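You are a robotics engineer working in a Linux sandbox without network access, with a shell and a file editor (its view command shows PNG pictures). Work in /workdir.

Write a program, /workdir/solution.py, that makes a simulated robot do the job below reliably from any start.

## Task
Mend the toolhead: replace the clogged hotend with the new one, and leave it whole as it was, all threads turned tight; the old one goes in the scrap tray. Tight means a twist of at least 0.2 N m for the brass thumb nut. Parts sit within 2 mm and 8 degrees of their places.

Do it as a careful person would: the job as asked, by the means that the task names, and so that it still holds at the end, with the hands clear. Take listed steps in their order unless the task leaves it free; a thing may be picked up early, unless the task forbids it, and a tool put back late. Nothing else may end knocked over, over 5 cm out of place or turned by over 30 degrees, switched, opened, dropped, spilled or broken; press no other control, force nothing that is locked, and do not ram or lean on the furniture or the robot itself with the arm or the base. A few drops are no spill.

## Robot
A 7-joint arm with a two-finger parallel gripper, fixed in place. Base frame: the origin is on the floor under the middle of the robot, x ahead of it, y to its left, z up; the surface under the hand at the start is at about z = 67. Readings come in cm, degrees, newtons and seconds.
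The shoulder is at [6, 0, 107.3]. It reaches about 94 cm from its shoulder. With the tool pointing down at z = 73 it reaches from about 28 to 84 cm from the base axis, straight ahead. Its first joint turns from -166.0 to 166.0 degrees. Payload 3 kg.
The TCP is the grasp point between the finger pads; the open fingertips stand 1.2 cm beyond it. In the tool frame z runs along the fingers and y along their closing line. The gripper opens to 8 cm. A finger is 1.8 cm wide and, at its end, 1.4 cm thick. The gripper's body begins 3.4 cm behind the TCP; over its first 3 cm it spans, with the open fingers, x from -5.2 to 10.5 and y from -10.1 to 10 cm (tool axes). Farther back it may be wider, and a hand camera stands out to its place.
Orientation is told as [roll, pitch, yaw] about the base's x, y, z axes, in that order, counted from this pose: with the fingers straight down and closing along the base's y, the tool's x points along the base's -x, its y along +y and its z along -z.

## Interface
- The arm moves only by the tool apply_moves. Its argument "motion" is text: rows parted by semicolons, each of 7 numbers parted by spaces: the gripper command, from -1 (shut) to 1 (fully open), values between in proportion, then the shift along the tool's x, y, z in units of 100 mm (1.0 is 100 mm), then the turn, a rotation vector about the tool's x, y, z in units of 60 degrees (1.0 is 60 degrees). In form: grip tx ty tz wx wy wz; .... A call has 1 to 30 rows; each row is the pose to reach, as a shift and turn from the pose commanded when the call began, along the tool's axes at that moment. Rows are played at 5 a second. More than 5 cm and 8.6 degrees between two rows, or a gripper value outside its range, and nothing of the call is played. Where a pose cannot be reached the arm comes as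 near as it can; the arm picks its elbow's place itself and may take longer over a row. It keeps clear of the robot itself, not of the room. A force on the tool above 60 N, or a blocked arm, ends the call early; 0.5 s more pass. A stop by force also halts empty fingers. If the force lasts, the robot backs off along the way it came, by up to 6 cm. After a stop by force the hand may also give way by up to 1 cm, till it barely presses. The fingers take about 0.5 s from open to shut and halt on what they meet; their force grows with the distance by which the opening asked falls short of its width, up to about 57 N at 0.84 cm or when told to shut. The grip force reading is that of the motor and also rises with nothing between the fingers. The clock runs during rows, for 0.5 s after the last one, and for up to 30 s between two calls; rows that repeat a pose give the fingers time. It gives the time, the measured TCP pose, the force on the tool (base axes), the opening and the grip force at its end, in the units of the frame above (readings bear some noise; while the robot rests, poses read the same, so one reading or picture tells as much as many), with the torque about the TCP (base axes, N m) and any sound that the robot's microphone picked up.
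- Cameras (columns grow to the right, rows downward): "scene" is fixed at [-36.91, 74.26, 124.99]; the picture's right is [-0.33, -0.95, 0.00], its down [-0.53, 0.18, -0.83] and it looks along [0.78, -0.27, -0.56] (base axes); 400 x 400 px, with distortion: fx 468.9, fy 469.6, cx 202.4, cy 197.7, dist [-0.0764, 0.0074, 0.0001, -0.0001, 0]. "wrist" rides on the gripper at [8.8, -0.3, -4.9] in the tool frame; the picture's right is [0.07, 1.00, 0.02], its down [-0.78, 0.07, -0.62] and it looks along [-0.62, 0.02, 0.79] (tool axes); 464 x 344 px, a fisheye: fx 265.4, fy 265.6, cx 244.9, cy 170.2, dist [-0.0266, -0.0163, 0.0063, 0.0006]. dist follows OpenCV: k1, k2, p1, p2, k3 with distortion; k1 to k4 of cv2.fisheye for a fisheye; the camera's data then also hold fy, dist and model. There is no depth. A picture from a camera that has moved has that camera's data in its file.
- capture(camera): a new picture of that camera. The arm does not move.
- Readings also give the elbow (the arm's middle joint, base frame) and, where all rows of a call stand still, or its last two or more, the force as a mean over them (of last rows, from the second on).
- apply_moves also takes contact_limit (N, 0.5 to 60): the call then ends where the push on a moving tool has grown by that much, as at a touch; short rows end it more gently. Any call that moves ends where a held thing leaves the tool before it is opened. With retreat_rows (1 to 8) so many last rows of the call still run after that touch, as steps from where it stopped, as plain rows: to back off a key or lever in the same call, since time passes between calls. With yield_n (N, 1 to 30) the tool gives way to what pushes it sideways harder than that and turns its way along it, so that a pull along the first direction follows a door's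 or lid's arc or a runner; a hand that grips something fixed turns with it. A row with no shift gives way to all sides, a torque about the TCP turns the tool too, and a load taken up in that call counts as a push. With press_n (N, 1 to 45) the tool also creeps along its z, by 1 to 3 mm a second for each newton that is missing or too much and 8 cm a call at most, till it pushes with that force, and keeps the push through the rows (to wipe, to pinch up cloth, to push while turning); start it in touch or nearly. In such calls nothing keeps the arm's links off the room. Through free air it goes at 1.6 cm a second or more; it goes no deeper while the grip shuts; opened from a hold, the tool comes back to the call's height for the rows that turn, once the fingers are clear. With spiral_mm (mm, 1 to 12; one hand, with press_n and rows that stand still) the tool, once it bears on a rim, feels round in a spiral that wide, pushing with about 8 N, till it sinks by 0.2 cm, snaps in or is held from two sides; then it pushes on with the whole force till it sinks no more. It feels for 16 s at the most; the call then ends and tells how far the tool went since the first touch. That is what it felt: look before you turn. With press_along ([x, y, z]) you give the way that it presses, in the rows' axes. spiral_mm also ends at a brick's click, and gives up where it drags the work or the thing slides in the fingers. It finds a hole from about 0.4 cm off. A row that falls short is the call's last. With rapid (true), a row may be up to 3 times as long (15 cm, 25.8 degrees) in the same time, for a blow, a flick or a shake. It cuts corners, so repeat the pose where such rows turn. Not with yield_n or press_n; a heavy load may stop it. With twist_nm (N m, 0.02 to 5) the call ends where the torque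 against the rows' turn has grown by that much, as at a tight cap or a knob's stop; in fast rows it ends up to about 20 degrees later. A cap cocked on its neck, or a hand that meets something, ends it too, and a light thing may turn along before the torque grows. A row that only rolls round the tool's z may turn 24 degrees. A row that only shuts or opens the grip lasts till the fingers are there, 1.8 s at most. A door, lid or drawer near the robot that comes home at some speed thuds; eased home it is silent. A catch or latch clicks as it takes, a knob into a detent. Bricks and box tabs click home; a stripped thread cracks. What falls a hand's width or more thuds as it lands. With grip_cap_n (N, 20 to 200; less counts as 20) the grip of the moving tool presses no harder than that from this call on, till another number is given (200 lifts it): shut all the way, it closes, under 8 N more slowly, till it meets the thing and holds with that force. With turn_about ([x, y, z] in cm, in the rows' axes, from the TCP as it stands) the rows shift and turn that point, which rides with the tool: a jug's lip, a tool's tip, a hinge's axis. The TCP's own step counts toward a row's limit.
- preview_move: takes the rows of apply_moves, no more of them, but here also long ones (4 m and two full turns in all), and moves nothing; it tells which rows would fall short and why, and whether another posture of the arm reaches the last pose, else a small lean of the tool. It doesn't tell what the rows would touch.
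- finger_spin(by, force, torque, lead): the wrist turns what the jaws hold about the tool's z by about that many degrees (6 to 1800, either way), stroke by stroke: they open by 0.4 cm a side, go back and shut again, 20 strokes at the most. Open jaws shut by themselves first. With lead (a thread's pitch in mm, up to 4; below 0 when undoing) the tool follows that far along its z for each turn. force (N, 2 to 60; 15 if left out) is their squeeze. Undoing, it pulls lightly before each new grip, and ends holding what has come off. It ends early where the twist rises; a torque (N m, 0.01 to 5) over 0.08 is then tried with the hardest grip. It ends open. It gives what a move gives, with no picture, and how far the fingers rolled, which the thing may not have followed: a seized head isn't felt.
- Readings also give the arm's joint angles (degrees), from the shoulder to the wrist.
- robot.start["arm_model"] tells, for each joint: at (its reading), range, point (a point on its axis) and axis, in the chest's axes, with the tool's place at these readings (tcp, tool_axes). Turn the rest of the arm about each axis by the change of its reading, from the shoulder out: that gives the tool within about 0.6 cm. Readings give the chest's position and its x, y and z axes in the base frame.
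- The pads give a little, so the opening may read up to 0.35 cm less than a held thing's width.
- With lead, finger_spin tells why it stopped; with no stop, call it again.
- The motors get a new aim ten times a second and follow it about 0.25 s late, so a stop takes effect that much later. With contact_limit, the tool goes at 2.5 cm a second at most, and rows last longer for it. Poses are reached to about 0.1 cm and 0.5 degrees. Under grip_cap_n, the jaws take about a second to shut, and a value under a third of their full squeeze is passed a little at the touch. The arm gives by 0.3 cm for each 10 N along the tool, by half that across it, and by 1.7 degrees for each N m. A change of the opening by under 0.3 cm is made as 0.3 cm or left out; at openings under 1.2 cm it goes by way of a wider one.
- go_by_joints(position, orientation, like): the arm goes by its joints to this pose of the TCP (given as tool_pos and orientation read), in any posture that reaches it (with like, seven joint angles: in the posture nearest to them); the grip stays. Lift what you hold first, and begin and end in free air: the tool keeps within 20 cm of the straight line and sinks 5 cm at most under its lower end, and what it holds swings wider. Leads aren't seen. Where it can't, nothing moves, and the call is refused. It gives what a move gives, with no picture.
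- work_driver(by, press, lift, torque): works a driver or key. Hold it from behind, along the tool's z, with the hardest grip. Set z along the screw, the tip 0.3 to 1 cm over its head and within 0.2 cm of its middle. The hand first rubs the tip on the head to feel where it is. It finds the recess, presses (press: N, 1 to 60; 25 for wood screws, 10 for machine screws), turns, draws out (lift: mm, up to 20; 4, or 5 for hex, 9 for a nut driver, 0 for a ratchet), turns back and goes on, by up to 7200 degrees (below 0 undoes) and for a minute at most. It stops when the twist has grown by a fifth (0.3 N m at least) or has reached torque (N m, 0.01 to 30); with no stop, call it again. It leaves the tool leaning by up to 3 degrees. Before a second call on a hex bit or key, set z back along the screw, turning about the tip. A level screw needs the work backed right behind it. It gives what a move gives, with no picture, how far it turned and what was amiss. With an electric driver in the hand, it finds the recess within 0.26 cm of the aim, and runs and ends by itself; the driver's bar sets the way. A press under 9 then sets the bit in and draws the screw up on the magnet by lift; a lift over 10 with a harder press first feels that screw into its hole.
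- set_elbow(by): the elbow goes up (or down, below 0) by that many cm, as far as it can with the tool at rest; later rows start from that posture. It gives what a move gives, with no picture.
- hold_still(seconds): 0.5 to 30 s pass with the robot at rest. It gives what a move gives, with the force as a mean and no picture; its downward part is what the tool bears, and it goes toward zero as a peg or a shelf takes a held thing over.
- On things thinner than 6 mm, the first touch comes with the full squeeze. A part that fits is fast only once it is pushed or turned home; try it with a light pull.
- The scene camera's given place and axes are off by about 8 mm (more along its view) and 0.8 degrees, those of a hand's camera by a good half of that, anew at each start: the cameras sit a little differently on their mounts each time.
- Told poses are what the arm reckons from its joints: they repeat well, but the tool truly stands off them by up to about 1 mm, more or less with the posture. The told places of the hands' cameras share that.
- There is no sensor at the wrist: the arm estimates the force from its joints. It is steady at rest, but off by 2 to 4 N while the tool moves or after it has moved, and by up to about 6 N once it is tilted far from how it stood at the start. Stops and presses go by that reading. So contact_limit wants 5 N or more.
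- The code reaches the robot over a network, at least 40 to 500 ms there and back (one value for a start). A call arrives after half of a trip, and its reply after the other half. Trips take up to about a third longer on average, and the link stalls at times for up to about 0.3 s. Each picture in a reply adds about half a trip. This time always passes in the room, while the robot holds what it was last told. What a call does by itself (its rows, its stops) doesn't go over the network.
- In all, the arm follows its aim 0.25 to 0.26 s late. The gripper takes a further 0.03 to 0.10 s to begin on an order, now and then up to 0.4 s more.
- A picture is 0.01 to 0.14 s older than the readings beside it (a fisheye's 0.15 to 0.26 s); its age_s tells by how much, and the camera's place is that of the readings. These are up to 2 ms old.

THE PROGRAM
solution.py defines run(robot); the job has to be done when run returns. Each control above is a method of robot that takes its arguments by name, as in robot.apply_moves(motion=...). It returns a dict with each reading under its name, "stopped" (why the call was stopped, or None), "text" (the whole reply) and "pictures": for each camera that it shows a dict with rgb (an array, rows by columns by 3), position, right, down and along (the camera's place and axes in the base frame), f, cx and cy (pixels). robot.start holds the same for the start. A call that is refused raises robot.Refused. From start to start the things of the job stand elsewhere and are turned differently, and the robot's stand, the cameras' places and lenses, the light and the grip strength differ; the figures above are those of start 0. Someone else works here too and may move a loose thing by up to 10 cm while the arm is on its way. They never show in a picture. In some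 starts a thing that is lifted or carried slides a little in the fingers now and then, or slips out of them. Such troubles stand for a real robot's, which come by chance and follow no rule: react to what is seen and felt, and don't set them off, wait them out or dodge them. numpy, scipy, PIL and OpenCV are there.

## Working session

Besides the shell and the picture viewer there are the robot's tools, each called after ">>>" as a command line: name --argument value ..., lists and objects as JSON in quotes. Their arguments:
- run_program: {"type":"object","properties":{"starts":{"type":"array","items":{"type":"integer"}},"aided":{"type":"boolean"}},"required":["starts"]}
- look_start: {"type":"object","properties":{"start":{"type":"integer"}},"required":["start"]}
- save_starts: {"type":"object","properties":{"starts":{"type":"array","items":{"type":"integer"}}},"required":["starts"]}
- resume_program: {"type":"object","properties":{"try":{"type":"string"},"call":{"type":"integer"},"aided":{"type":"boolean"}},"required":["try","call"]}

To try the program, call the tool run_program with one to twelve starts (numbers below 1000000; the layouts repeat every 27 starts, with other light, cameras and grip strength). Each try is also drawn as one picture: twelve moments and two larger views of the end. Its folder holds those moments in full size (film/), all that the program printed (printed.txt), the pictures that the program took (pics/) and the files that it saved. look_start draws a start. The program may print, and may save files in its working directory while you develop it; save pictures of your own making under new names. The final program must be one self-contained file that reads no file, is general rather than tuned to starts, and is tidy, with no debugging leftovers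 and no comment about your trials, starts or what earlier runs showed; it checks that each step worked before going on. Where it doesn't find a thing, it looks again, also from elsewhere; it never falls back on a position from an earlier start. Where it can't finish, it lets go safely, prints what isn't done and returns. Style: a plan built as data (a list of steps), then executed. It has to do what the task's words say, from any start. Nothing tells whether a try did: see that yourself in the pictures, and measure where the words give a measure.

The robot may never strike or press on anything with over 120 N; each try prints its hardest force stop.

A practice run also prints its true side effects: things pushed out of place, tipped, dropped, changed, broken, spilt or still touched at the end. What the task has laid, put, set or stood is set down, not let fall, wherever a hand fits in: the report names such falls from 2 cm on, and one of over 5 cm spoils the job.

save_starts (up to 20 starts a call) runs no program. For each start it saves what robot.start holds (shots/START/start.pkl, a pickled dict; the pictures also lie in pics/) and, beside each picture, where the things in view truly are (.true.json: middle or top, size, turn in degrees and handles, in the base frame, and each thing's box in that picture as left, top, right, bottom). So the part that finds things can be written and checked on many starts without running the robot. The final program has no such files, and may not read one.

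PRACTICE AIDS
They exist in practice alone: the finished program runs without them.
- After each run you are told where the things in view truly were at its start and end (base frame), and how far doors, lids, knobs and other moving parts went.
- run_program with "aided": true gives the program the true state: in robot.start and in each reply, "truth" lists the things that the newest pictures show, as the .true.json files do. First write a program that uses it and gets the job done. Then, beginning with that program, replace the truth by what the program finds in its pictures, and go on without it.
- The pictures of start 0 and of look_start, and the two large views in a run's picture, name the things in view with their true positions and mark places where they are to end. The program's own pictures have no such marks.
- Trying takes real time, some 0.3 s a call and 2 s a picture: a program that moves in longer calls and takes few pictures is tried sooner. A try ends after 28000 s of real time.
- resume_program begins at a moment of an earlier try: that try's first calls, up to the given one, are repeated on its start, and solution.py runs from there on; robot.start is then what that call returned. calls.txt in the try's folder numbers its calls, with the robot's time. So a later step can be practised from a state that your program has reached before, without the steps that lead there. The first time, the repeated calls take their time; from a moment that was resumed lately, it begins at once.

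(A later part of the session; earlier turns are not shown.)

```bash
cd /workdir; ls; ls src dev; wc -l src/*.py; cat src/10_geometry.py src/20_shapes.py
```

```text
__pycache__
dev
pics
runs
shots
solution.py
src
start0
dev:
base.py
build.sh
cam.py
dims.py
exp_shroud.py
lg.sh
mont.py
rect.py
shape.py
t1.py
t2.py
t3.py
t4.py
t5.py
tail.py
v.py
v0.py

src:
10_geometry.py
20_shapes.py
30_camera.py
40_finding.py
45_parts.py
47_scene.py
50_arm.py
60_handler.py
70_job.py
80_plan.py
   57 src/10_geometry.py
  172 src/20_shapes.py
  134 src/30_camera.py
   93 src/40_finding.py
   89 src/45_parts.py
  178 src/47_scene.py
  127 src/50_arm.py
  233 src/60_handler.py
  255 src/70_job.py
   46 src/80_plan.py
 1384 total
import itertools

import cv2
import numpy as np
from scipy import ndimage
from scipy.spatial.transform import Rotation


# ---------------------------------------------------------------- geometry (cm, degrees)

def shift(x=0.0, y=0.0, z=0.0):
    pose = np.eye(4)
    pose[:3, 3] = x, y, z
    return pose


def turn(x=0.0, y=0.0, z=0.0):
    """The rotation by a rotation vector, as a pose."""
    pose = np.eye(4)
    pose[:3, :3] = cv2.Rodrigues(np.radians([x, y, z], dtype=float))[0]
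    return pose


def grow(scale):
    return np.diag([scale, scale, scale, 1.0])


def apply(pose, points):
    return np.asarray(points, float) @ pose[:3, :3].T + pose[:3, 3]


def unit(vectors):
    return vectors / (np.linalg.norm(vectors, axis=-1, keepdims=True) + 1e-12)


def wrap(angle):
    return (angle + 180.0) % 360.0 - 180.0


def heading(vector):
    return np.degrees(np.arctan2(vector[1], vector[0]))


def angle_between(a, b):
    return np.degrees(np.arccos(np.clip(unit(a) @ unit(b), -1, 1)))


inv = np.linalg.inv
norm = np.linalg.norm
UP = np.array([0.0, 0.0, 1.0])
DOWN = np.diag([-1.0, 1.0, -1.0, 1.0])  # the tool's axes with the fingers straight down


def tool_pose(reading):
    pose = shift(*reading["tool_pos"])
    pose[:3, :3] = Rotation.from_euler("xyz", reading["orientation"], degrees=True).as_matrix()
    return pose @ DOWN


# ---------------------------------------------------------------- what things look like

def tone(rgb):
    """Colours as (brightness, red against green, yellow against blue) on a log scale, where
    a colour cast is a mere offset."""
    mix = np.array([[0.2, 0.2, 0.2], [0.707, -0.707, 0.0], [0.408, 0.408, -0.816]], np.float32)
    return np.log(np.maximum(np.asarray(rgb, np.float32), 0) + 10) @ mix.T


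# The usual tone of each paint, counted from white.
PAINTS = {
    "bench": (-0.15, 0.07, 0.22), "paper": (-0.22, 0.03, 0.06), "white": (0.0, 0.0, 0.0),
    "grey": (-0.2, -0.01, -0.04), "green": (-0.15, -0.07, 0.06), "slate": (-0.57, -0.01, 0.0),
    "steel": (-0.31, 0.02, 0.02), "orange": (-0.43, 0.37, 0.64), "black": (-0.8, 0.0, -0.04),
    "brass": (-0.45, 0.17, 0.9), "knurl": (-0.73, 0.41, 1.2), "hole": (-1.2, 0.25, 0.65),
    "blue": (-0.4, -0.34, -0.63), "burnt": (-0.78, 0.11, 0.15), "red": (-0.55, 0.64, 0.47),
    "hand": (-0.22, 0.03, 0.06),
}
TONES = np.array(list(PAINTS.values()), np.float32)
PAINT = {name: index for index, name in enumerate(PAINTS)}


def box(paint, x, y, z):
    return paint, (x, y, z), (0, 0, 0)


def post(paint, x, y, radius, z):
    return paint, ((x - radius, x + radius), (y - radius, y + radius), z), (1, 1, 0)


def rod(paint, x, radius):
    return paint, (x, (-radius, radius), (-radius, radius)), (0, 1, 1)


class Shape:
    """A thing made of painted boxes and cylinders."""

    def __init__(self, solids, scale=1.0):
        paints, spans, rounds = zip(*solids)
        spans = scale * np.array(spans, float)
        self.paint = np.array([PAINT[paint] for paint in paints])
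        self.middle, self.half = spans.mean(2), np.ptp(spans, axis=2) / 2
        self.round = np.array(rounds, bool)
        self.radius = norm(np.abs(spans).max(2), axis=1).max()
        self.skin = self.outline(np.full(3, 50.0), 0.4)[0]

    def cast(self, pose, origin, rays):
        """How far each ray goes till it meets the shape, and the paint that it meets."""
        back = inv(pose)
        origin, rays = apply(back, origin), rays @ back[:3, :3].T
        near = norm(np.cross(unit(rays), origin), axis=1) < self.radius
        start = (origin - self.middle) / self.half
        way = rays[near, None] / self.half + 1e-12
        a = (way ** 2 * self.round).sum(2) + 1e-12
        b = (way * start * self.round).sum(2)
        root = b * b - a * ((start ** 2 * self.round).sum(1) - 1)
        chord = np.sqrt(np.maximum(root, 0))
        enter = np.maximum((-start / way - 1 / np.abs(way)).max(2), (-b - chord) / a)
        leave = np.minimum((-start / way + 1 / np.abs(way)).min(2), (-b + chord) / a)
        hits = np.where((root > 0) & (enter < leave) & (enter > 0), enter, np.inf)
        depth, paint = np.full(len(rays), np.inf), np.zeros(len(rays), int)
        depth[near], paint[near] = hits.min(1), self.paint[hits.argmin(1)]
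        return depth, paint

    def outline(self, eye, spacing):
        """Points, with their directions, on the edges and on the contours as seen from eye."""
        points, along, axes = [], [], np.eye(3)
        for middle, half, curved in zip(self.middle, self.half, self.round):
            if curved.any():
                (u, v), (axis,) = axes[curved], axes[~curved]
                count = int(2 * np.pi * (half @ u) / spacing) + 6
                angles = np.linspace(0, 2 * np.pi, count, endpoint=False)[:, None]
                for end in (-1, 1) if half @ axis > 0.02 else (0,):
                    points.append(middle + half * (np.cos(angles) * u + np.sin(angles) * v + end * axis))
                    along.append(np.cos(angles) * v - np.sin(angles) * u)
                seen = (eye - middle) / half
                graze = np.arccos(1 / max(np.hypot(seen @ u, seen @ v), 1.0))
                sides = np.arctan2(seen @ v, seen @ u) + np.array([-graze, graze])
                lines = [(np.cos(side) * u + np.sin(side) * v, axis) for side in sides]
            else:
                lines = [(a * axes[i - 1] + b * axes[i - 2], axes[i])
                         for i in range(3) for a in (-1, 1) for b in (-1, 1)]
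            for corner, axis in lines:
                count = int(2 * (half @ axis) / spacing)
                places = (2 * np.arange(count)[:, None] + 1) / max(count, 1) - 1
                points.append(middle + half * (corner + places * axis))
                along.append(np.tile(axis, (count, 1)))
        return np.vstack(points), np.vstack(along)


def cast(bodies, origin, rays):
    """The depth and the paint of the nearest of these bodies, (shape, pose), along each ray."""
    depth, paint = np.full(len(rays), np.inf), np.full(len(rays), PAINT["bench"])
    for shape, pose in bodies:
        reach, hit = shape.cast(pose, origin, rays)
        paint = np.where(reach < depth, hit, paint)
        depth = np.minimum(depth, reach)
    return depth, paint


# The toolhead's design, for a shroud 12 cm long; its true size is measured. The x axis runs along
# the hotend away from the nozzle, y along the shroud, and z up from the bench.
SIDES = (-1, 1)
STUD_Y, STUD_TOP, POST_TOP, HOTEND_Z = 4.85, 4.87, 3.67, 2.42
PLATE_TOP, FAN_TOP, NUT_TOP = 0.41, 1.5, 1.83
MOUNT = [
    box("grey", (-5.48, 5.52), (-7.68, 7.68), (0, 0.8)),
    box("white", (-5.33, -4.15), (-4.36, 4.36), (0.5, 0.82)),
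    box("green", (-3.48, 3.85), (-6.05, 6.05), (1.31, 1.33)),
    *(post("green", 0, side * STUD_Y, 0.86, (1.33, POST_TOP)) for side in SIDES),
    *(post("steel", 0, side * STUD_Y, 0.28, (POST_TOP, STUD_TOP)) for side in SIDES),
    *(box("slate", (-2.7, -1.65), (side * 1.15, side * 1.66), (1.33, 2.5)) for side in SIDES),
    *(box("slate", (2.0, 2.47), (side * 0.63, side * 1.75), (1.33, 3.16)) for side in SIDES),
]
SHROUD = [
    box("orange", (-2.13, 2.13), (-6.0, 6.0), (0, PLATE_TOP)),
    box("black", (-1.88, 1.88), (-1.88, 1.88), (PLATE_TOP, FAN_TOP)),
    post("white", 0, 0, 0.63, (FAN_TOP, FAN_TOP + 0.02)),
    *(post("white", 1.59 * a, 1.59 * b, 0.19, (FAN_TOP, FAN_TOP + 0.02)) for a in SIDES for b in SIDES),
    *(post("hole", 0, side * STUD_Y, 0.33, (PLATE_TOP, PLATE_TOP + 0.01)) for side in SIDES),
]
NUT = [
    post("knurl", 0, 0, 1.18, (0.79, NUT_TOP)),
    post("knurl", 0, 0, 0.7, (0, 0.79)),
    post("brass", 0, 0, 1.18, (NUT_TOP, NUT_TOP + 0.01)),
    post("hole", 0, 0, 0.3, (NUT_TOP, NUT_TOP + 0.02)),
    post("brass", 0, 0, 1.17, (0.78, 0.79)),
    post("brass", 0, 0, 0.69, (-0.01, 0)),
    post("hole", 0, 0, 0.3, (-0.02, 0)),
]


def hotend(block, body, nozzle):
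    return [
        box(block, (-2.69, -1.6), (-1.04, 1.04), (-1.04, 1.04)),
        rod(nozzle, (-3.2, -2.69), 0.25),
        rod(body, (-1.38, 1.3), 1.05),
        rod(body, (-1.6, 2.56), 0.6),
        rod(body, (1.65, 1.97), 0.75),
        rod(body, (2.56, 2.95), 0.75),
        rod("black", (2.95, 3.2), 0.33),
    ]


def tray(length, width, height):
    x, y, wall = length / 2, width / 2, 0.35
    return [
        box("red", (-x, x), (-y, y), (0, 0.4)),
        *(box("red", (side * x, side * (x - wall)), (-y, y), (0, height)) for side in SIDES),
        *(box("red", (-x, x), (side * y, side * (y - wall)), (0, height)) for side in SIDES),
    ]


# The hand in the tool's frame; a finger is counted from its pad.
TIP = 1.25
FINGER = Shape([
    box("hand", (-0.95, 0.95), (0.0, 1.45), (-1.1, TIP)),
    box("hand", (-0.95, 0.95), (0.7, 2.2), (-2.2, -0.9)),
    box("hand", (-0.95, 0.95), (1.3, 3.2), (-3.4, -1.9)),
])
PALM = Shape([
    box("hand", (-2.6, 2.6), (-10.1, 10.1), (-6.4, -3.4)),
    box("hand", (-5.2, 0.0), (-5.0, 5.0), (-6.4, -4.6)),
])
CAMERA = Shape([box("hand", (2.6, 10.5), (-3.0, 3.0), (-6.4, -4.4))])


def hand(tool, opening):
    """The fingers and the palm as bodies."""
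    return [(FINGER, tool @ turn(z=side) @ shift(y=opening / 2)) for side in (0, 180)] + [(PALM, tool)]
```

```bash
cd /workdir; cat src/30_camera.py src/40_finding.py
```

```text
# ---------------------------------------------------------------- pictures

LENS_EDGE = 1.0  # the fisheye shows nothing farther than this from its axis (radians)


class View:
    """A picture with its lens, the camera's told pose and the hand as it stood."""

    def __init__(self, picture, hand=(), eye=np.eye(4)):
        self.rgb = np.asarray(picture["rgb"], np.float32)
        self.focal = np.array([picture["f"], picture.get("fy", picture["f"])])
        self.centre = np.array([picture["cx"], picture["cy"]])
        self.bend = np.r_[picture["dist"][3::-1], 1.0]
        axes = np.array([picture["right"], picture["down"], picture["along"]]).T
        self.told = shift(*picture["position"])
        self.told[:3, :3] = Rotation.from_matrix(axes).as_matrix()
        self.hand = list(hand)
        self.eye = eye

    @property
    def pose(self):
        return self.told @ self.eye

    def project(self, points):
        local = apply(inv(self.pose), points)
        across = norm(local[..., :2], axis=-1, keepdims=True) + 1e-9
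        angle = np.minimum(np.arctan2(across, local[..., 2:]), 1.5)
        bent = angle * np.polyval(self.bend, angle ** 2)
        return local[..., :2] / across * bent * self.focal + self.centre

    def rays(self, pixels):
        flat = (np.asarray(pixels, float) - self.centre) / self.focal
        bent = angle = norm(flat, axis=-1, keepdims=True) + 1e-9
        for _ in range(6):
            angle = bent / np.polyval(self.bend, np.minimum(angle, 1.5) ** 2)
        return np.concatenate([flat / bent * np.sin(angle), np.cos(angle)], -1) @ self.pose[:3, :3].T

    def on_level(self, pixels, z):
        """Where the rays through these pixels meet the level z."""
        origin, rays = self.pose[:3, 3], self.rays(pixels)
        return origin + rays * (z - origin[2]) / np.minimum(rays[..., 2:], -0.05)

    def covers(self, pixels, margin=3):
        size = np.array(self.rgb.shape[1::-1])
        framed = np.all((pixels >= margin) & (pixels <= size - 1 - margin), -1)
        return framed & (norm((pixels - self.centre) / self.focal, axis=-1) < LENS_EDGE)

    def grid(self, step):
        """Every so-manieth pixel of the picture."""
        rows, columns = np.mgrid[0:self.rgb.shape[0]:step, 0:self.rgb.shape[1]:step]
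        pixels = np.column_stack([columns.ravel(), rows.ravel()])
        return pixels[self.covers(pixels)]

    def colours(self, pixels):
        flat = np.asarray(pixels, np.float32).reshape(-1, 2)
        grid = np.resize(flat, (len(flat) // 1024 + 1, 1024, 2))
        found = cv2.remap(self.rgb, grid, None, cv2.INTER_CUBIC, borderMode=cv2.BORDER_REPLICATE)
        return found.reshape(-1, 3)[:len(flat)].reshape(*np.shape(pixels)[:-1], 3)

    def paints(self, bodies, pixels):
        """The depth and the paint that these bodies and the hand would show at the pixels."""
        return cast([*bodies, *self.hand], self.pose[:3, 3], self.rays(pixels))

    def edges(self, body, bodies, reach, spacing):
        """The body's visible edge points, each with the normal and place of the picture's edge
        that matches it within reach (pixels), and how clear that edge is (0 to 1)."""
        shape, pose = body
        origin = self.pose[:3, 3]
        local_eye = apply(inv(pose), origin)
        points, along = shape.outline(local_eye, spacing * norm(local_eye) / self.focal[0])
        pixels = self.project(apply(pose, points))
        keep = self.covers(pixels)
        points, along, pixels = points[keep], along[keep], pixels[keep]
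        tangent = unit(self.project(apply(pose, points + 0.01 * along)) - pixels)
        normal = tangent[:, ::-1] * [1, -1]
        depth, paint = self.paints(bodies, np.vstack([pixels, pixels - normal, pixels + normal]))
        _, before, after = paint.reshape(3, -1)
        contrast = TONES[after] - TONES[before]
        keep = ((depth[:len(points)] > norm(apply(pose, points) - origin, axis=1) - 0.08)
                & (before != PAINT["hand"]) & (after != PAINT["hand"]) & (before != after))
        points, pixels, tangent, normal, contrast = (
            a[keep] for a in (points, pixels, tangent, normal, contrast))

        steps = np.arange(-reach - 2, reach + 2.1, 0.5)
        line = pixels[:, None] + steps[:, None] * normal[:, None]
        profile = sum(self.colours(line + side * tangent[:, None]) for side in (-1, 0, 1)) / 3
        toned = tone(profile)
        change = toned[:, 7:-1] - toned[:, 1:-7]
        size = norm(contrast, axis=1)[:, None]
        rise = np.einsum("nkc,nc->nk", change, contrast) / size
        rise = np.maximum(rise, 0) ** 3 / ((change ** 2).sum(-1) + 1e-6) / size
        best = np.argmax(rise * np.exp(-0.7 * (steps[4:-4] / reach) ** 2), 1)
        rows = np.arange(len(best))[:, None]
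        clear = np.clip(2.5 * rise[rows[:, 0], best], 0, 1)

        near = profile[rows, best[:, None] + np.arange(9)]
        slope = np.einsum("nkc,nc->nk", np.diff(near, axis=1), near[:, 7] - near[:, 1])
        slope = np.maximum(slope - 0.3 * slope.max(1, keepdims=True, initial=0), 0) + 1e-6
        offset = steps[best + 4] + slope @ np.arange(-1.75, 2, 0.5) / slope.sum(1)
        return points, normal, pixels + offset[:, None] * normal, clear


def fit(views, build, spread, reaches=(6, 4, 2, 2), others=(), spacing=3.0):
    """Moves modelled bodies until their edges lie on those in the views.

    build(x) gives the bodies, as (shape, pose), for the parameters x; these start at zero and
    are expected within spread. Returns x and the share of the outlines that the views confirm."""
    spread = np.asarray(spread, float)
    x, confirmed = np.zeros(len(spread)), 0.0
    for reach in reaches:
        bodies = build(x)
        matches = [(view, i, *view.edges(body, [*bodies, *others], reach, spacing))
                   for view in views for i, body in enumerate(bodies)]
        clear = np.concatenate([match[-1] for match in matches])
        if len(clear) < 12:
            return x, 0.0

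        def misses(x):
            bodies = build(x)
            return np.concatenate([
                ((view.project(apply(bodies[i][1], points)) - seen) * normal).sum(1)
                for view, i, points, normal, seen, _ in matches])

        miss = misses(x)
        slopes = np.array([(misses(x + nudge) - miss) / 0.01 for nudge in np.diag(0.01 * spread)]).T
        step = np.zeros(len(x))
        for width in np.geomspace(reach, 0.2 * reach, 8):
            weighted = slopes.T * (0.3 * clear ** 2 / (1 + ((miss + slopes @ step) / width) ** 2) ** 2)
            step = np.linalg.solve(weighted @ slopes + np.eye(len(x)), -weighted @ miss - x / spread)
        x = x + step * spread
        confirmed = float(np.mean(clear * (np.abs(misses(x)) < 1.0)))
    return x, confirmed


# ---------------------------------------------------------------- finding things

class Palette:
    """How the paints look in this light."""

    scatter = np.float32(np.abs(TONES) * [0, 0.15, 0.17] + [0.2, 0.025, 0.045])

    def __init__(self, view):
        pixels = view.grid(3)
        fingers = pixels[view.paints([], pixels)[1] == PAINT["hand"]]
        self.tones = TONES + np.median(tone(view.colours(fingers)), 0) - TONES[PAINT["hand"]]

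    def learn(self, views, bodies):
        """Takes the tones from views of bodies whose poses are known."""
        paints = np.concatenate([view.paints(bodies, view.grid(4))[1] for view in views])
        tones = np.vstack([tone(view.colours(view.grid(4))) for view in views])
        for name in ("bench", "white", "grey", "green", "orange", "brass", "knurl"):
            self.tones[PAINT[name]] = np.median(tones[paints == PAINT[name]], 0)

    def unlike(self, tones, paints):
        """How unlike the tones are to the paints, as a negative log likelihood."""
        scatter = self.scatter[paints]
        distance = (((tones - self.tones[paints]) / scatter) ** 2).sum(-1)
        return 2.5 * np.log1p(distance / 3) + np.log(scatter.prod(-1))

    def shows(self, rgb, names):
        """Where the colours are more like one of the named paints than like any other."""
        tones = tone(rgb)
        costs = [self.unlike(tones, paint) for paint in range(len(TONES))]
        return np.isin(np.argmin(costs, 0), [PAINT[name] for name in names])

    def blobs(self, view, names):
        """The pixels of each patch of the named paints, largest first."""
        labels, _ = ndimage.label(ndimage.binary_opening(self.shows(view.rgb, names), np.ones((3, 3))))
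        patches = [np.column_stack(where[::-1])
                   for where in ndimage.value_indices(labels, ignore_value=0).values()]
        return sorted((patch for patch in patches if len(patch) >= 20 and view.covers(patch.mean(0))),
                      key=len, reverse=True)

    def support(self, view, shape, poses, scene):
        """For each pose, how much better the shape explains the colours there than the scene
        does without it, as a mean over its pixels."""
        place = poses[0][:3, 3]
        radius = 2 * shape.radius * view.focal[0] / norm(place - view.pose[:3, 3])
        pixels = view.grid(max(1, int(radius / 22)))
        pixels = pixels[norm(pixels - view.project(place), axis=1) < radius]
        tones, rays = tone(view.colours(pixels)), view.rays(pixels)
        behind, paints = view.paints(scene, pixels)
        without, gains = self.unlike(tones, paints), []
        for pose in poses:
            depth, paints = shape.cast(pose, view.pose[:3, 3], rays)
            seen = depth < behind
            gain = np.clip(without[seen] - self.unlike(tones[seen], paints[seen]), -3, 3)
            gains.append(gain.sum() / (seen.sum() + 10))
        return np.array(gains)


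UNIT_SHAPES = [Shape(MOUNT), Shape(SHROUD), Shape(NUT), Shape(NUT)]


def assembly(pose, slack=(0.1, 0.1)):
    """The bodies of the whole toolhead; slack is how far each nut stands above its seat."""
    nuts = [shift(0, side * STUD_Y, POST_TOP + PLATE_TOP + gap) for side, gap in zip(SIDES, slack)]
    return [(shape, pose @ seat) for shape, seat in zip(UNIT_SHAPES, [shift(), shift(z=POST_TOP), *nuts])]


def spot_toolhead(view, palette):
    """The toolhead's pose in one view, taken to be of the design's size, or None. It is known by
    two brass nuts with orange between them, and from its drawings by the bench around it."""
    best, most = None, 0.5
    camera = view.pose[:3, 3]
    nuts = [view.on_level(patch.mean(0), camera[2] - 1) - camera
            for patch in palette.blobs(view, ["brass"])[:25]]
    plate = [(x, y, POST_TOP + PLATE_TOP) for x in (-1.7, -1, 1, 1.7) for y in (-3.3, -2.6, 2.6, 3.3)]
    around = [(x, y, 0) for x in (-8, 8) for y in range(-9, 10, 2)]
    for first, second in itertools.permutations(nuts, 2):
        middle, drop = (first + second) / 2, 2 * STUD_Y / (norm(second - first) + 1e-6)
        start = (shift(*camera + middle * drop) @ turn(z=heading(second - first) - 90)
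                 @ shift(z=-POST_TOP - PLATE_TOP - NUT_TOP))
        orange, paper = (palette.shows(view.colours(view.project(apply(start, points))), names).mean()
                         for points, names in ((plate, ["orange", "knurl"]), (around, ["paper"])))
        if not 12 < drop < 65 or orange < 0.4 or paper > 0.6:
            continue

        def build(x):
            return assembly(shift(*middle * x[0]) @ start @ shift(x[1], x[2]) @ turn(z=x[3]))

        x, confirmed = fit([view], build, [3, 1, 1, 5], (5, 3, 2, 2))
        if confirmed > most:
            best, most = build(x)[0][1], confirmed
    return best
```

```bash
cd /workdir; cat src/45_parts.py src/47_scene.py
```

```text
# ---------------------------------------------------------------- the loose things

class Part:
    """A loose thing, and where it was last seen. Each kind tells how it is found and held."""

    solids = []             # its design
    marks = []              # the paints by which it is spotted,
    mark = (0, 0, 0)        # their middle
    area = (0, 0)           # and the least and most that can be seen of them (square cm)
    rests = [turn()]        # the ways in which it can lie
    yaws = range(0, 360, 15)
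    holds = []              # (point between the pads, width there, fingertips' reach past it)
    spins, rolls, leans = (0, 180), (0,), (0,)  # how the hand may stand to it; 0 is square
    entry = 0.0             # how deep it enters its seat
    nudges = [(0, 0), (0, 0), (0.06, 0), (-0.06, 0), (0, 0.06), (0, -0.06), (0.12, 0), (-0.12, 0)]

    def __init__(self, name, size, seat=None, parking=(-12, -6)):
        self.name, self.size, self.seat, self.parking = name, size, seat, parking
        self.shape = Shape(self.solids, size)
        self.pose = None

    def righted(self, pose):
        """Of the poses (in the toolhead's frame) that look alike, the one nearest to how the part is used."""
        return pose

    def gripped(self, grip):
        """Likewise for a pose in the tool's frame."""
        return grip

    def grips(self):
        """The ways to hold it: (drawback, its pose in the tool's frame, its width there)."""
        for (index, (point, width, reach)), spin, roll, lean in itertools.product(
                enumerate(self.holds), self.spins, self.rolls, self.leans):
            tool = (shift(*self.size * np.array(point)) @ turn(x=roll) @ turn(z=spin) @ DOWN
                    @ turn(y=lean) @ shift(z=self.size * reach - TIP))
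            yield 25 * index + abs(roll) + abs(lean), inv(tool), self.size * width

    def is_square(self, grip):
        """Whether it can be fitted from this pose in the tool's frame."""
        point = apply(grip, self.size * np.array(self.holds[0][0]))
        return (abs(grip[1, 2]) < 0.1 and abs(grip[0, 2]) < 0.2 and grip[2, 2] < 0 and grip[0, 0] < -0.9
                and abs(point[0]) < 0.5 and TIP - 1.2 < point[2] < TIP)


class Nut(Part):
    solids, marks, mark, area = NUT, ["brass", "knurl"], (0, 0, 1.2), (1.2, 9)
    rests = [turn(), turn(y=60), turn(y=90), turn(y=180)]
    holds = [((0, 0, 1.31), 2.3, 0.5)]
    spins, leans = range(0, 360, 30), range(-180, 180, 10)

    def righted(self, pose):
        return pose @ turn(z=heading(pose[2]))

    def gripped(self, grip):
        return grip @ turn(z=heading(grip[1]) - 90)


class Shroud(Part):
    solids, marks, mark, area = SHROUD, ["orange"], (0, 3.9, PLATE_TOP), (4, 45)
    holds = [((0, 0, 1.0), 3.76, 0.35)]
    spins = (0, 90, 180, 270)
    entry = STUD_TOP - POST_TOP

    def righted(self, pose):
        return pose if pose[0, 0] > 0 else pose @ turn(z=180)


class Hotend(Part):
    solids, marks, mark, area = hotend("blue", "steel", "brass"), ["blue"], (-2.15, 0, 0), (0.8, 9)
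    holds = [((0, 0, 0), 2.05, 0.7), ((-0.7, 0, 0), 2.05, 0.7), ((0.7, 0, 0), 2.05, 0.7)]
    rolls, leans = (0, -10, 10, -18, 18, -30, 30, -45, 45), (0, -12, 12, -24, 24, -36, 36, 46)
    entry = 1.5

    def righted(self, pose):
        return max((pose @ turn(x=roll) for roll in range(0, 360, 90)), key=lambda same: same[2, 2])


class CloggedHotend(Hotend):
    solids, marks, mark, area = hotend("burnt", "burnt", "burnt"), ["burnt", "hole"], (-0.4, 0, 0), (3, 40)


class Tray(Part):
    marks, mark, area, yaws = ["red"], (0, 0, 1.3), (35, 200), range(0, 180, 10)

    def __init__(self, name, measures):
        self.solids = tray(*measures)
        super().__init__(name, 1.0)


# ---------------------------------------------------------------- the workplace

CELL, MAP_REACH = 0.25, 42.0


class Scene:
    """What is known of the workplace. Its maps lie in the toolhead's frame."""

    def __init__(self, head, size, palette):
        self.head, self.size, self.palette = head, size, palette
        self.mount = Shape(MOUNT, size)
        cradle = shift(z=size * HOTEND_Z)
        nuts = [Nut(name, size, shift(0, size * side * STUD_Y, size * (POST_TOP + PLATE_TOP)), (-9, 9 * side))
                for name, side in zip(("right nut", "left nut"), SIDES)]
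        mounted = [*nuts, Shroud("shroud", size, shift(z=size * POST_TOP), (-10, 0)),
                   CloggedHotend("clogged hotend", size, cradle)]
        for part in mounted:
            part.pose = head @ part.seat
        self.parts = {part.name: part for part in [*mounted, Hotend("new hotend", size, cradle)]}
        x, y = np.mgrid[-MAP_REACH:MAP_REACH:CELL, -MAP_REACH:MAP_REACH:CELL]
        self.cells = np.stack([x, y, 0 * x], -1)
        self.bare = np.zeros(x.shape, bool)  # where the bench has been seen free of other things
        self.clutter = np.zeros(x.shape)     # how high the other things may stand

    @property
    def bench(self):
        return self.head[2, 3]

    def bodies(self, but=None):
        return [(self.mount, self.head)] + [(part.shape, part.pose) for part in self.parts.values()
                                            if part is not but and part.pose is not None]

    def read(self, chart, points):
        """A map's values under the points."""
        cells = np.rint((apply(inv(self.head), points)[..., :2] + MAP_REACH) / CELL).astype(int)
        return chart[tuple(np.moveaxis(np.clip(cells, 0, len(chart) - 1), -1, 0))]

    def heights(self, but=None, margin=0.0):
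        """A map of how high things stand above the bench, each widened by the margin."""
        sky = self.head[:3, 3] + 2000 * UP
        rays = apply(self.head, self.cells.reshape(-1, 3)) - sky
        known = 2000 * (1 - cast(self.bodies(but), sky, rays)[0]).reshape(self.bare.shape)
        return ndimage.maximum_filter(np.maximum(known, self.clutter), 2 * round(margin / CELL) + 1)

    def sink(self, heights, points):
        """How deep the deepest of the points lies under a map of heights."""
        return (self.read(heights, points) + self.bench - points[..., 2]).max(-1)

    def map_bench(self, views):
        """Maps the bare bench, low clutter, and the leaflets that slope up behind the toolhead."""
        seen, bare, shaded, paper = np.zeros((4, *self.bare.shape), bool)
        for view in views:
            pixels = view.project(apply(self.head, self.cells))
            shown = view.covers(pixels)
            shown[shown] = np.isinf(view.paints(self.bodies(), pixels[shown])[0])
            seen |= shown
            for chart, paints in ((bare, ["bench"]), (shaded, ["burnt", "brass"]), (paper, ["paper", "white"])):
                chart[shown] |= self.palette.shows(view.colours(pixels[shown]), paints)
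        low = ndimage.binary_opening(seen & ~bare & ~shaded, np.ones((5, 5)))
        self.clutter[:] = 0
        low &= ~ndimage.binary_propagation(low & (self.heights(margin=1.0) > 0), mask=low)
        sheet = ndimage.binary_opening(paper & ~bare & (self.cells[..., 0] > 8), np.ones((4, 10)))
        slope = 1.5 * CELL * np.cumsum(np.maximum.accumulate(sheet, 0), 0)
        self.clutter = np.maximum(0.8 * low, np.minimum(ndimage.grey_closing(slope, (1, 40)), 30))
        self.bare = ndimage.binary_closing(bare, np.ones((5, 5)))

    def free_place(self, part):
        """The free place on the bench that is nearest to where the part is best kept, or None."""
        room = CELL * ndimage.distance_transform_edt(self.bare & (self.heights(but=part) <= 0))
        places = self.cells[::4, ::4].reshape(-1, 3)
        places = places[np.argsort(norm(places[:, :2] - part.parking, axis=1))[:900]]
        free = self.read(room, apply(self.head, places[:, None] + part.shape.skin[::3])).min(1) > 2.6
        return self.head @ shift(*places[free][0]) if free.any() else None

    def refine(self, part, views, start, play=(0.3, 4.0), reaches=(8, 5, 3, 2)):
        """The part's pose near start (play: cm, degrees), and how sure it is; sure is above 1."""
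        scene = self.bodies(but=part)

        def build(x):
            return [(part.shape, shift(*x[:3]) @ start @ turn(*x[3:]))]

        x, confirmed = fit(views, build, np.repeat(play, 3), reaches, scene, spacing=2.0)
        pose = build(x)[0][1]
        support = self.palette.support(views[-1], part.shape, [pose], scene)[0]
        log("refine", part.name, len(views), x, confirmed, support)  #dev
        return pose, min(confirmed / 0.25, support / 0.5)

    def confirm(self, part, views):
        """Whether the part is still about where it was; its pose is brought up to date."""
        pose, sure = self.refine(part, views, part.pose)
        if sure > 1:
            part.pose = pose
        return sure > 1

    def guesses(self, part, view):
        """Likely poses of the part, from the patches of its colour in a view."""
        scene, camera = self.bodies(but=part), view.pose[:3, 3]
        mark, scored = part.size * np.array(part.mark), []
        for patch in self.palette.blobs(view, part.marks)[:12]:
            ray = view.rays(patch.mean(0))
            place = view.on_level(patch.mean(0), self.bench + 1)
            area = len(patch) * (norm(place - camera) / view.focal[0]) ** 2
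            if not part.area[0] < area < part.area[1] or self.read(self.clutter, place) > 2:
                continue
            if norm(place - self.head[:3, 3]) > MAP_REACH:
                continue
            ground = max(self.bench, camera[2] + ray[2] * cast(scene, camera, ray[None])[0][0])
            poses = []
            for floor, rest in itertools.product({self.bench, ground}, part.rests):
                lying = rest @ shift(*-mark)
                place = view.on_level(patch.mean(0), floor - apply(lying, part.shape.skin)[:, 2].min())
                poses += [shift(*place) @ turn(z=yaw) @ lying for yaw in part.yaws]
            scored += zip(self.palette.support(view, part.shape, poses, scene), poses)
        return [pose for score, pose in sorted(scored, key=lambda pair: -pair[0])[:4] if score > 0]

    def locate(self, part, views):
        """Whether the part is found in the last view; the earlier ones help to place it."""
        found = [self.refine(part, views, guess, (0.5, 12.0), (10, 7, 5, 3, 2))
                 for guess in self.guesses(part, views[-1])]
        if part.pose is not None:
            pose, sure = self.refine(part, views, part.pose)
            if sure > max([1] + [0.85 * other for _, other in found]):
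                part.pose = pose
                return True
        pose, sure = max(found, key=lambda pair: pair[1], default=(None, 0))
        if sure > 1:
            part.pose = self.head @ part.righted(inv(self.head) @ pose)
        return sure > 1

    def in_hand(self, part, view, tool, grip):
        """The held part's pose in the tool's frame, near grip, or None if it isn't made out."""
        scene = self.bodies(but=part)
        slides = [shift(x, 0, z) @ turn(y=pitch) @ grip for x in np.linspace(-1, 1, 9)
                  for z in np.linspace(-0.75, 0.75, 7) for pitch in (-20, 0, 20)]
        gains = self.palette.support(view, part.shape, [tool @ slide for slide in [grip] + slides], scene)
        found = []
        for start, favour in ((grip, 1.15), (slides[np.argmax(gains[1:])], 1.0)):
            def build(x):
                return [(part.shape, tool @ shift(*x[:3]) @ turn(*x[3:]) @ start)]

            x, confirmed = fit([view], build, [0.15, 0.04, 0.1, 1, 3, 1], (10, 6, 4, 2, 2), scene, 1.5)
            log("in_hand", part.name, x, confirmed, gains[0], gains.max())  #dev
            found.append((favour * confirmed, inv(tool) @ build(x)[0][1]))
        confirmed, grip = max(found, key=lambda pair: pair[0])
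        return grip if confirmed > 0.3 else None

    def measure_tray(self, view):
        """Whether the view shows the scrap tray, a red box of some 10 cm; it is added to the parts."""
        for patch in self.palette.blobs(view, ["red"])[:4]:
            rim = view.on_level(patch, self.bench + 2.6)
            middle, sides, yaw = cv2.minAreaRect(np.float32(rim[:, :2]))
            if not (7 < min(sides) and max(sides) < 18):
                continue
            start = shift(*middle, self.bench) @ turn(z=yaw)
            shape = Shape(tray(*sides, 2.6))

            def build(x):
                return [(shape, start @ shift(x[0], x[1]) @ turn(z=x[2]) @ np.diag([*1 + x[3:], 1]))]

            x, confirmed = fit([view], build, [1, 1, 5, 0.1, 0.1, 0.05], (8, 5, 3, 2), self.bodies())
            log("tray", sides, x, confirmed)  #dev
            if confirmed > 0.6:
                part = Tray("scrap tray", np.array([*sides, 2.6]) * (1 + x[3:]))
                part.pose = start @ shift(x[0], x[1]) @ turn(z=x[2])
                self.parts[part.name] = part
                return True
        return False

    def head_in(self, view):
        """The toolhead's pose as this view has it, which cancels the arm's error in this posture."""
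        def build(x):
            return [(self.mount, self.head @ shift(*x[:3]) @ turn(*x[3:]))]

        x, confirmed = fit([view], build, [0.1] * 3 + [0.15] * 3, (6, 4, 2, 2), self.bodies()[1:], 2.0)
        log("head_in", x, confirmed)  #dev
        return build(x)[0][1] if confirmed > 0.3 else self.head
```

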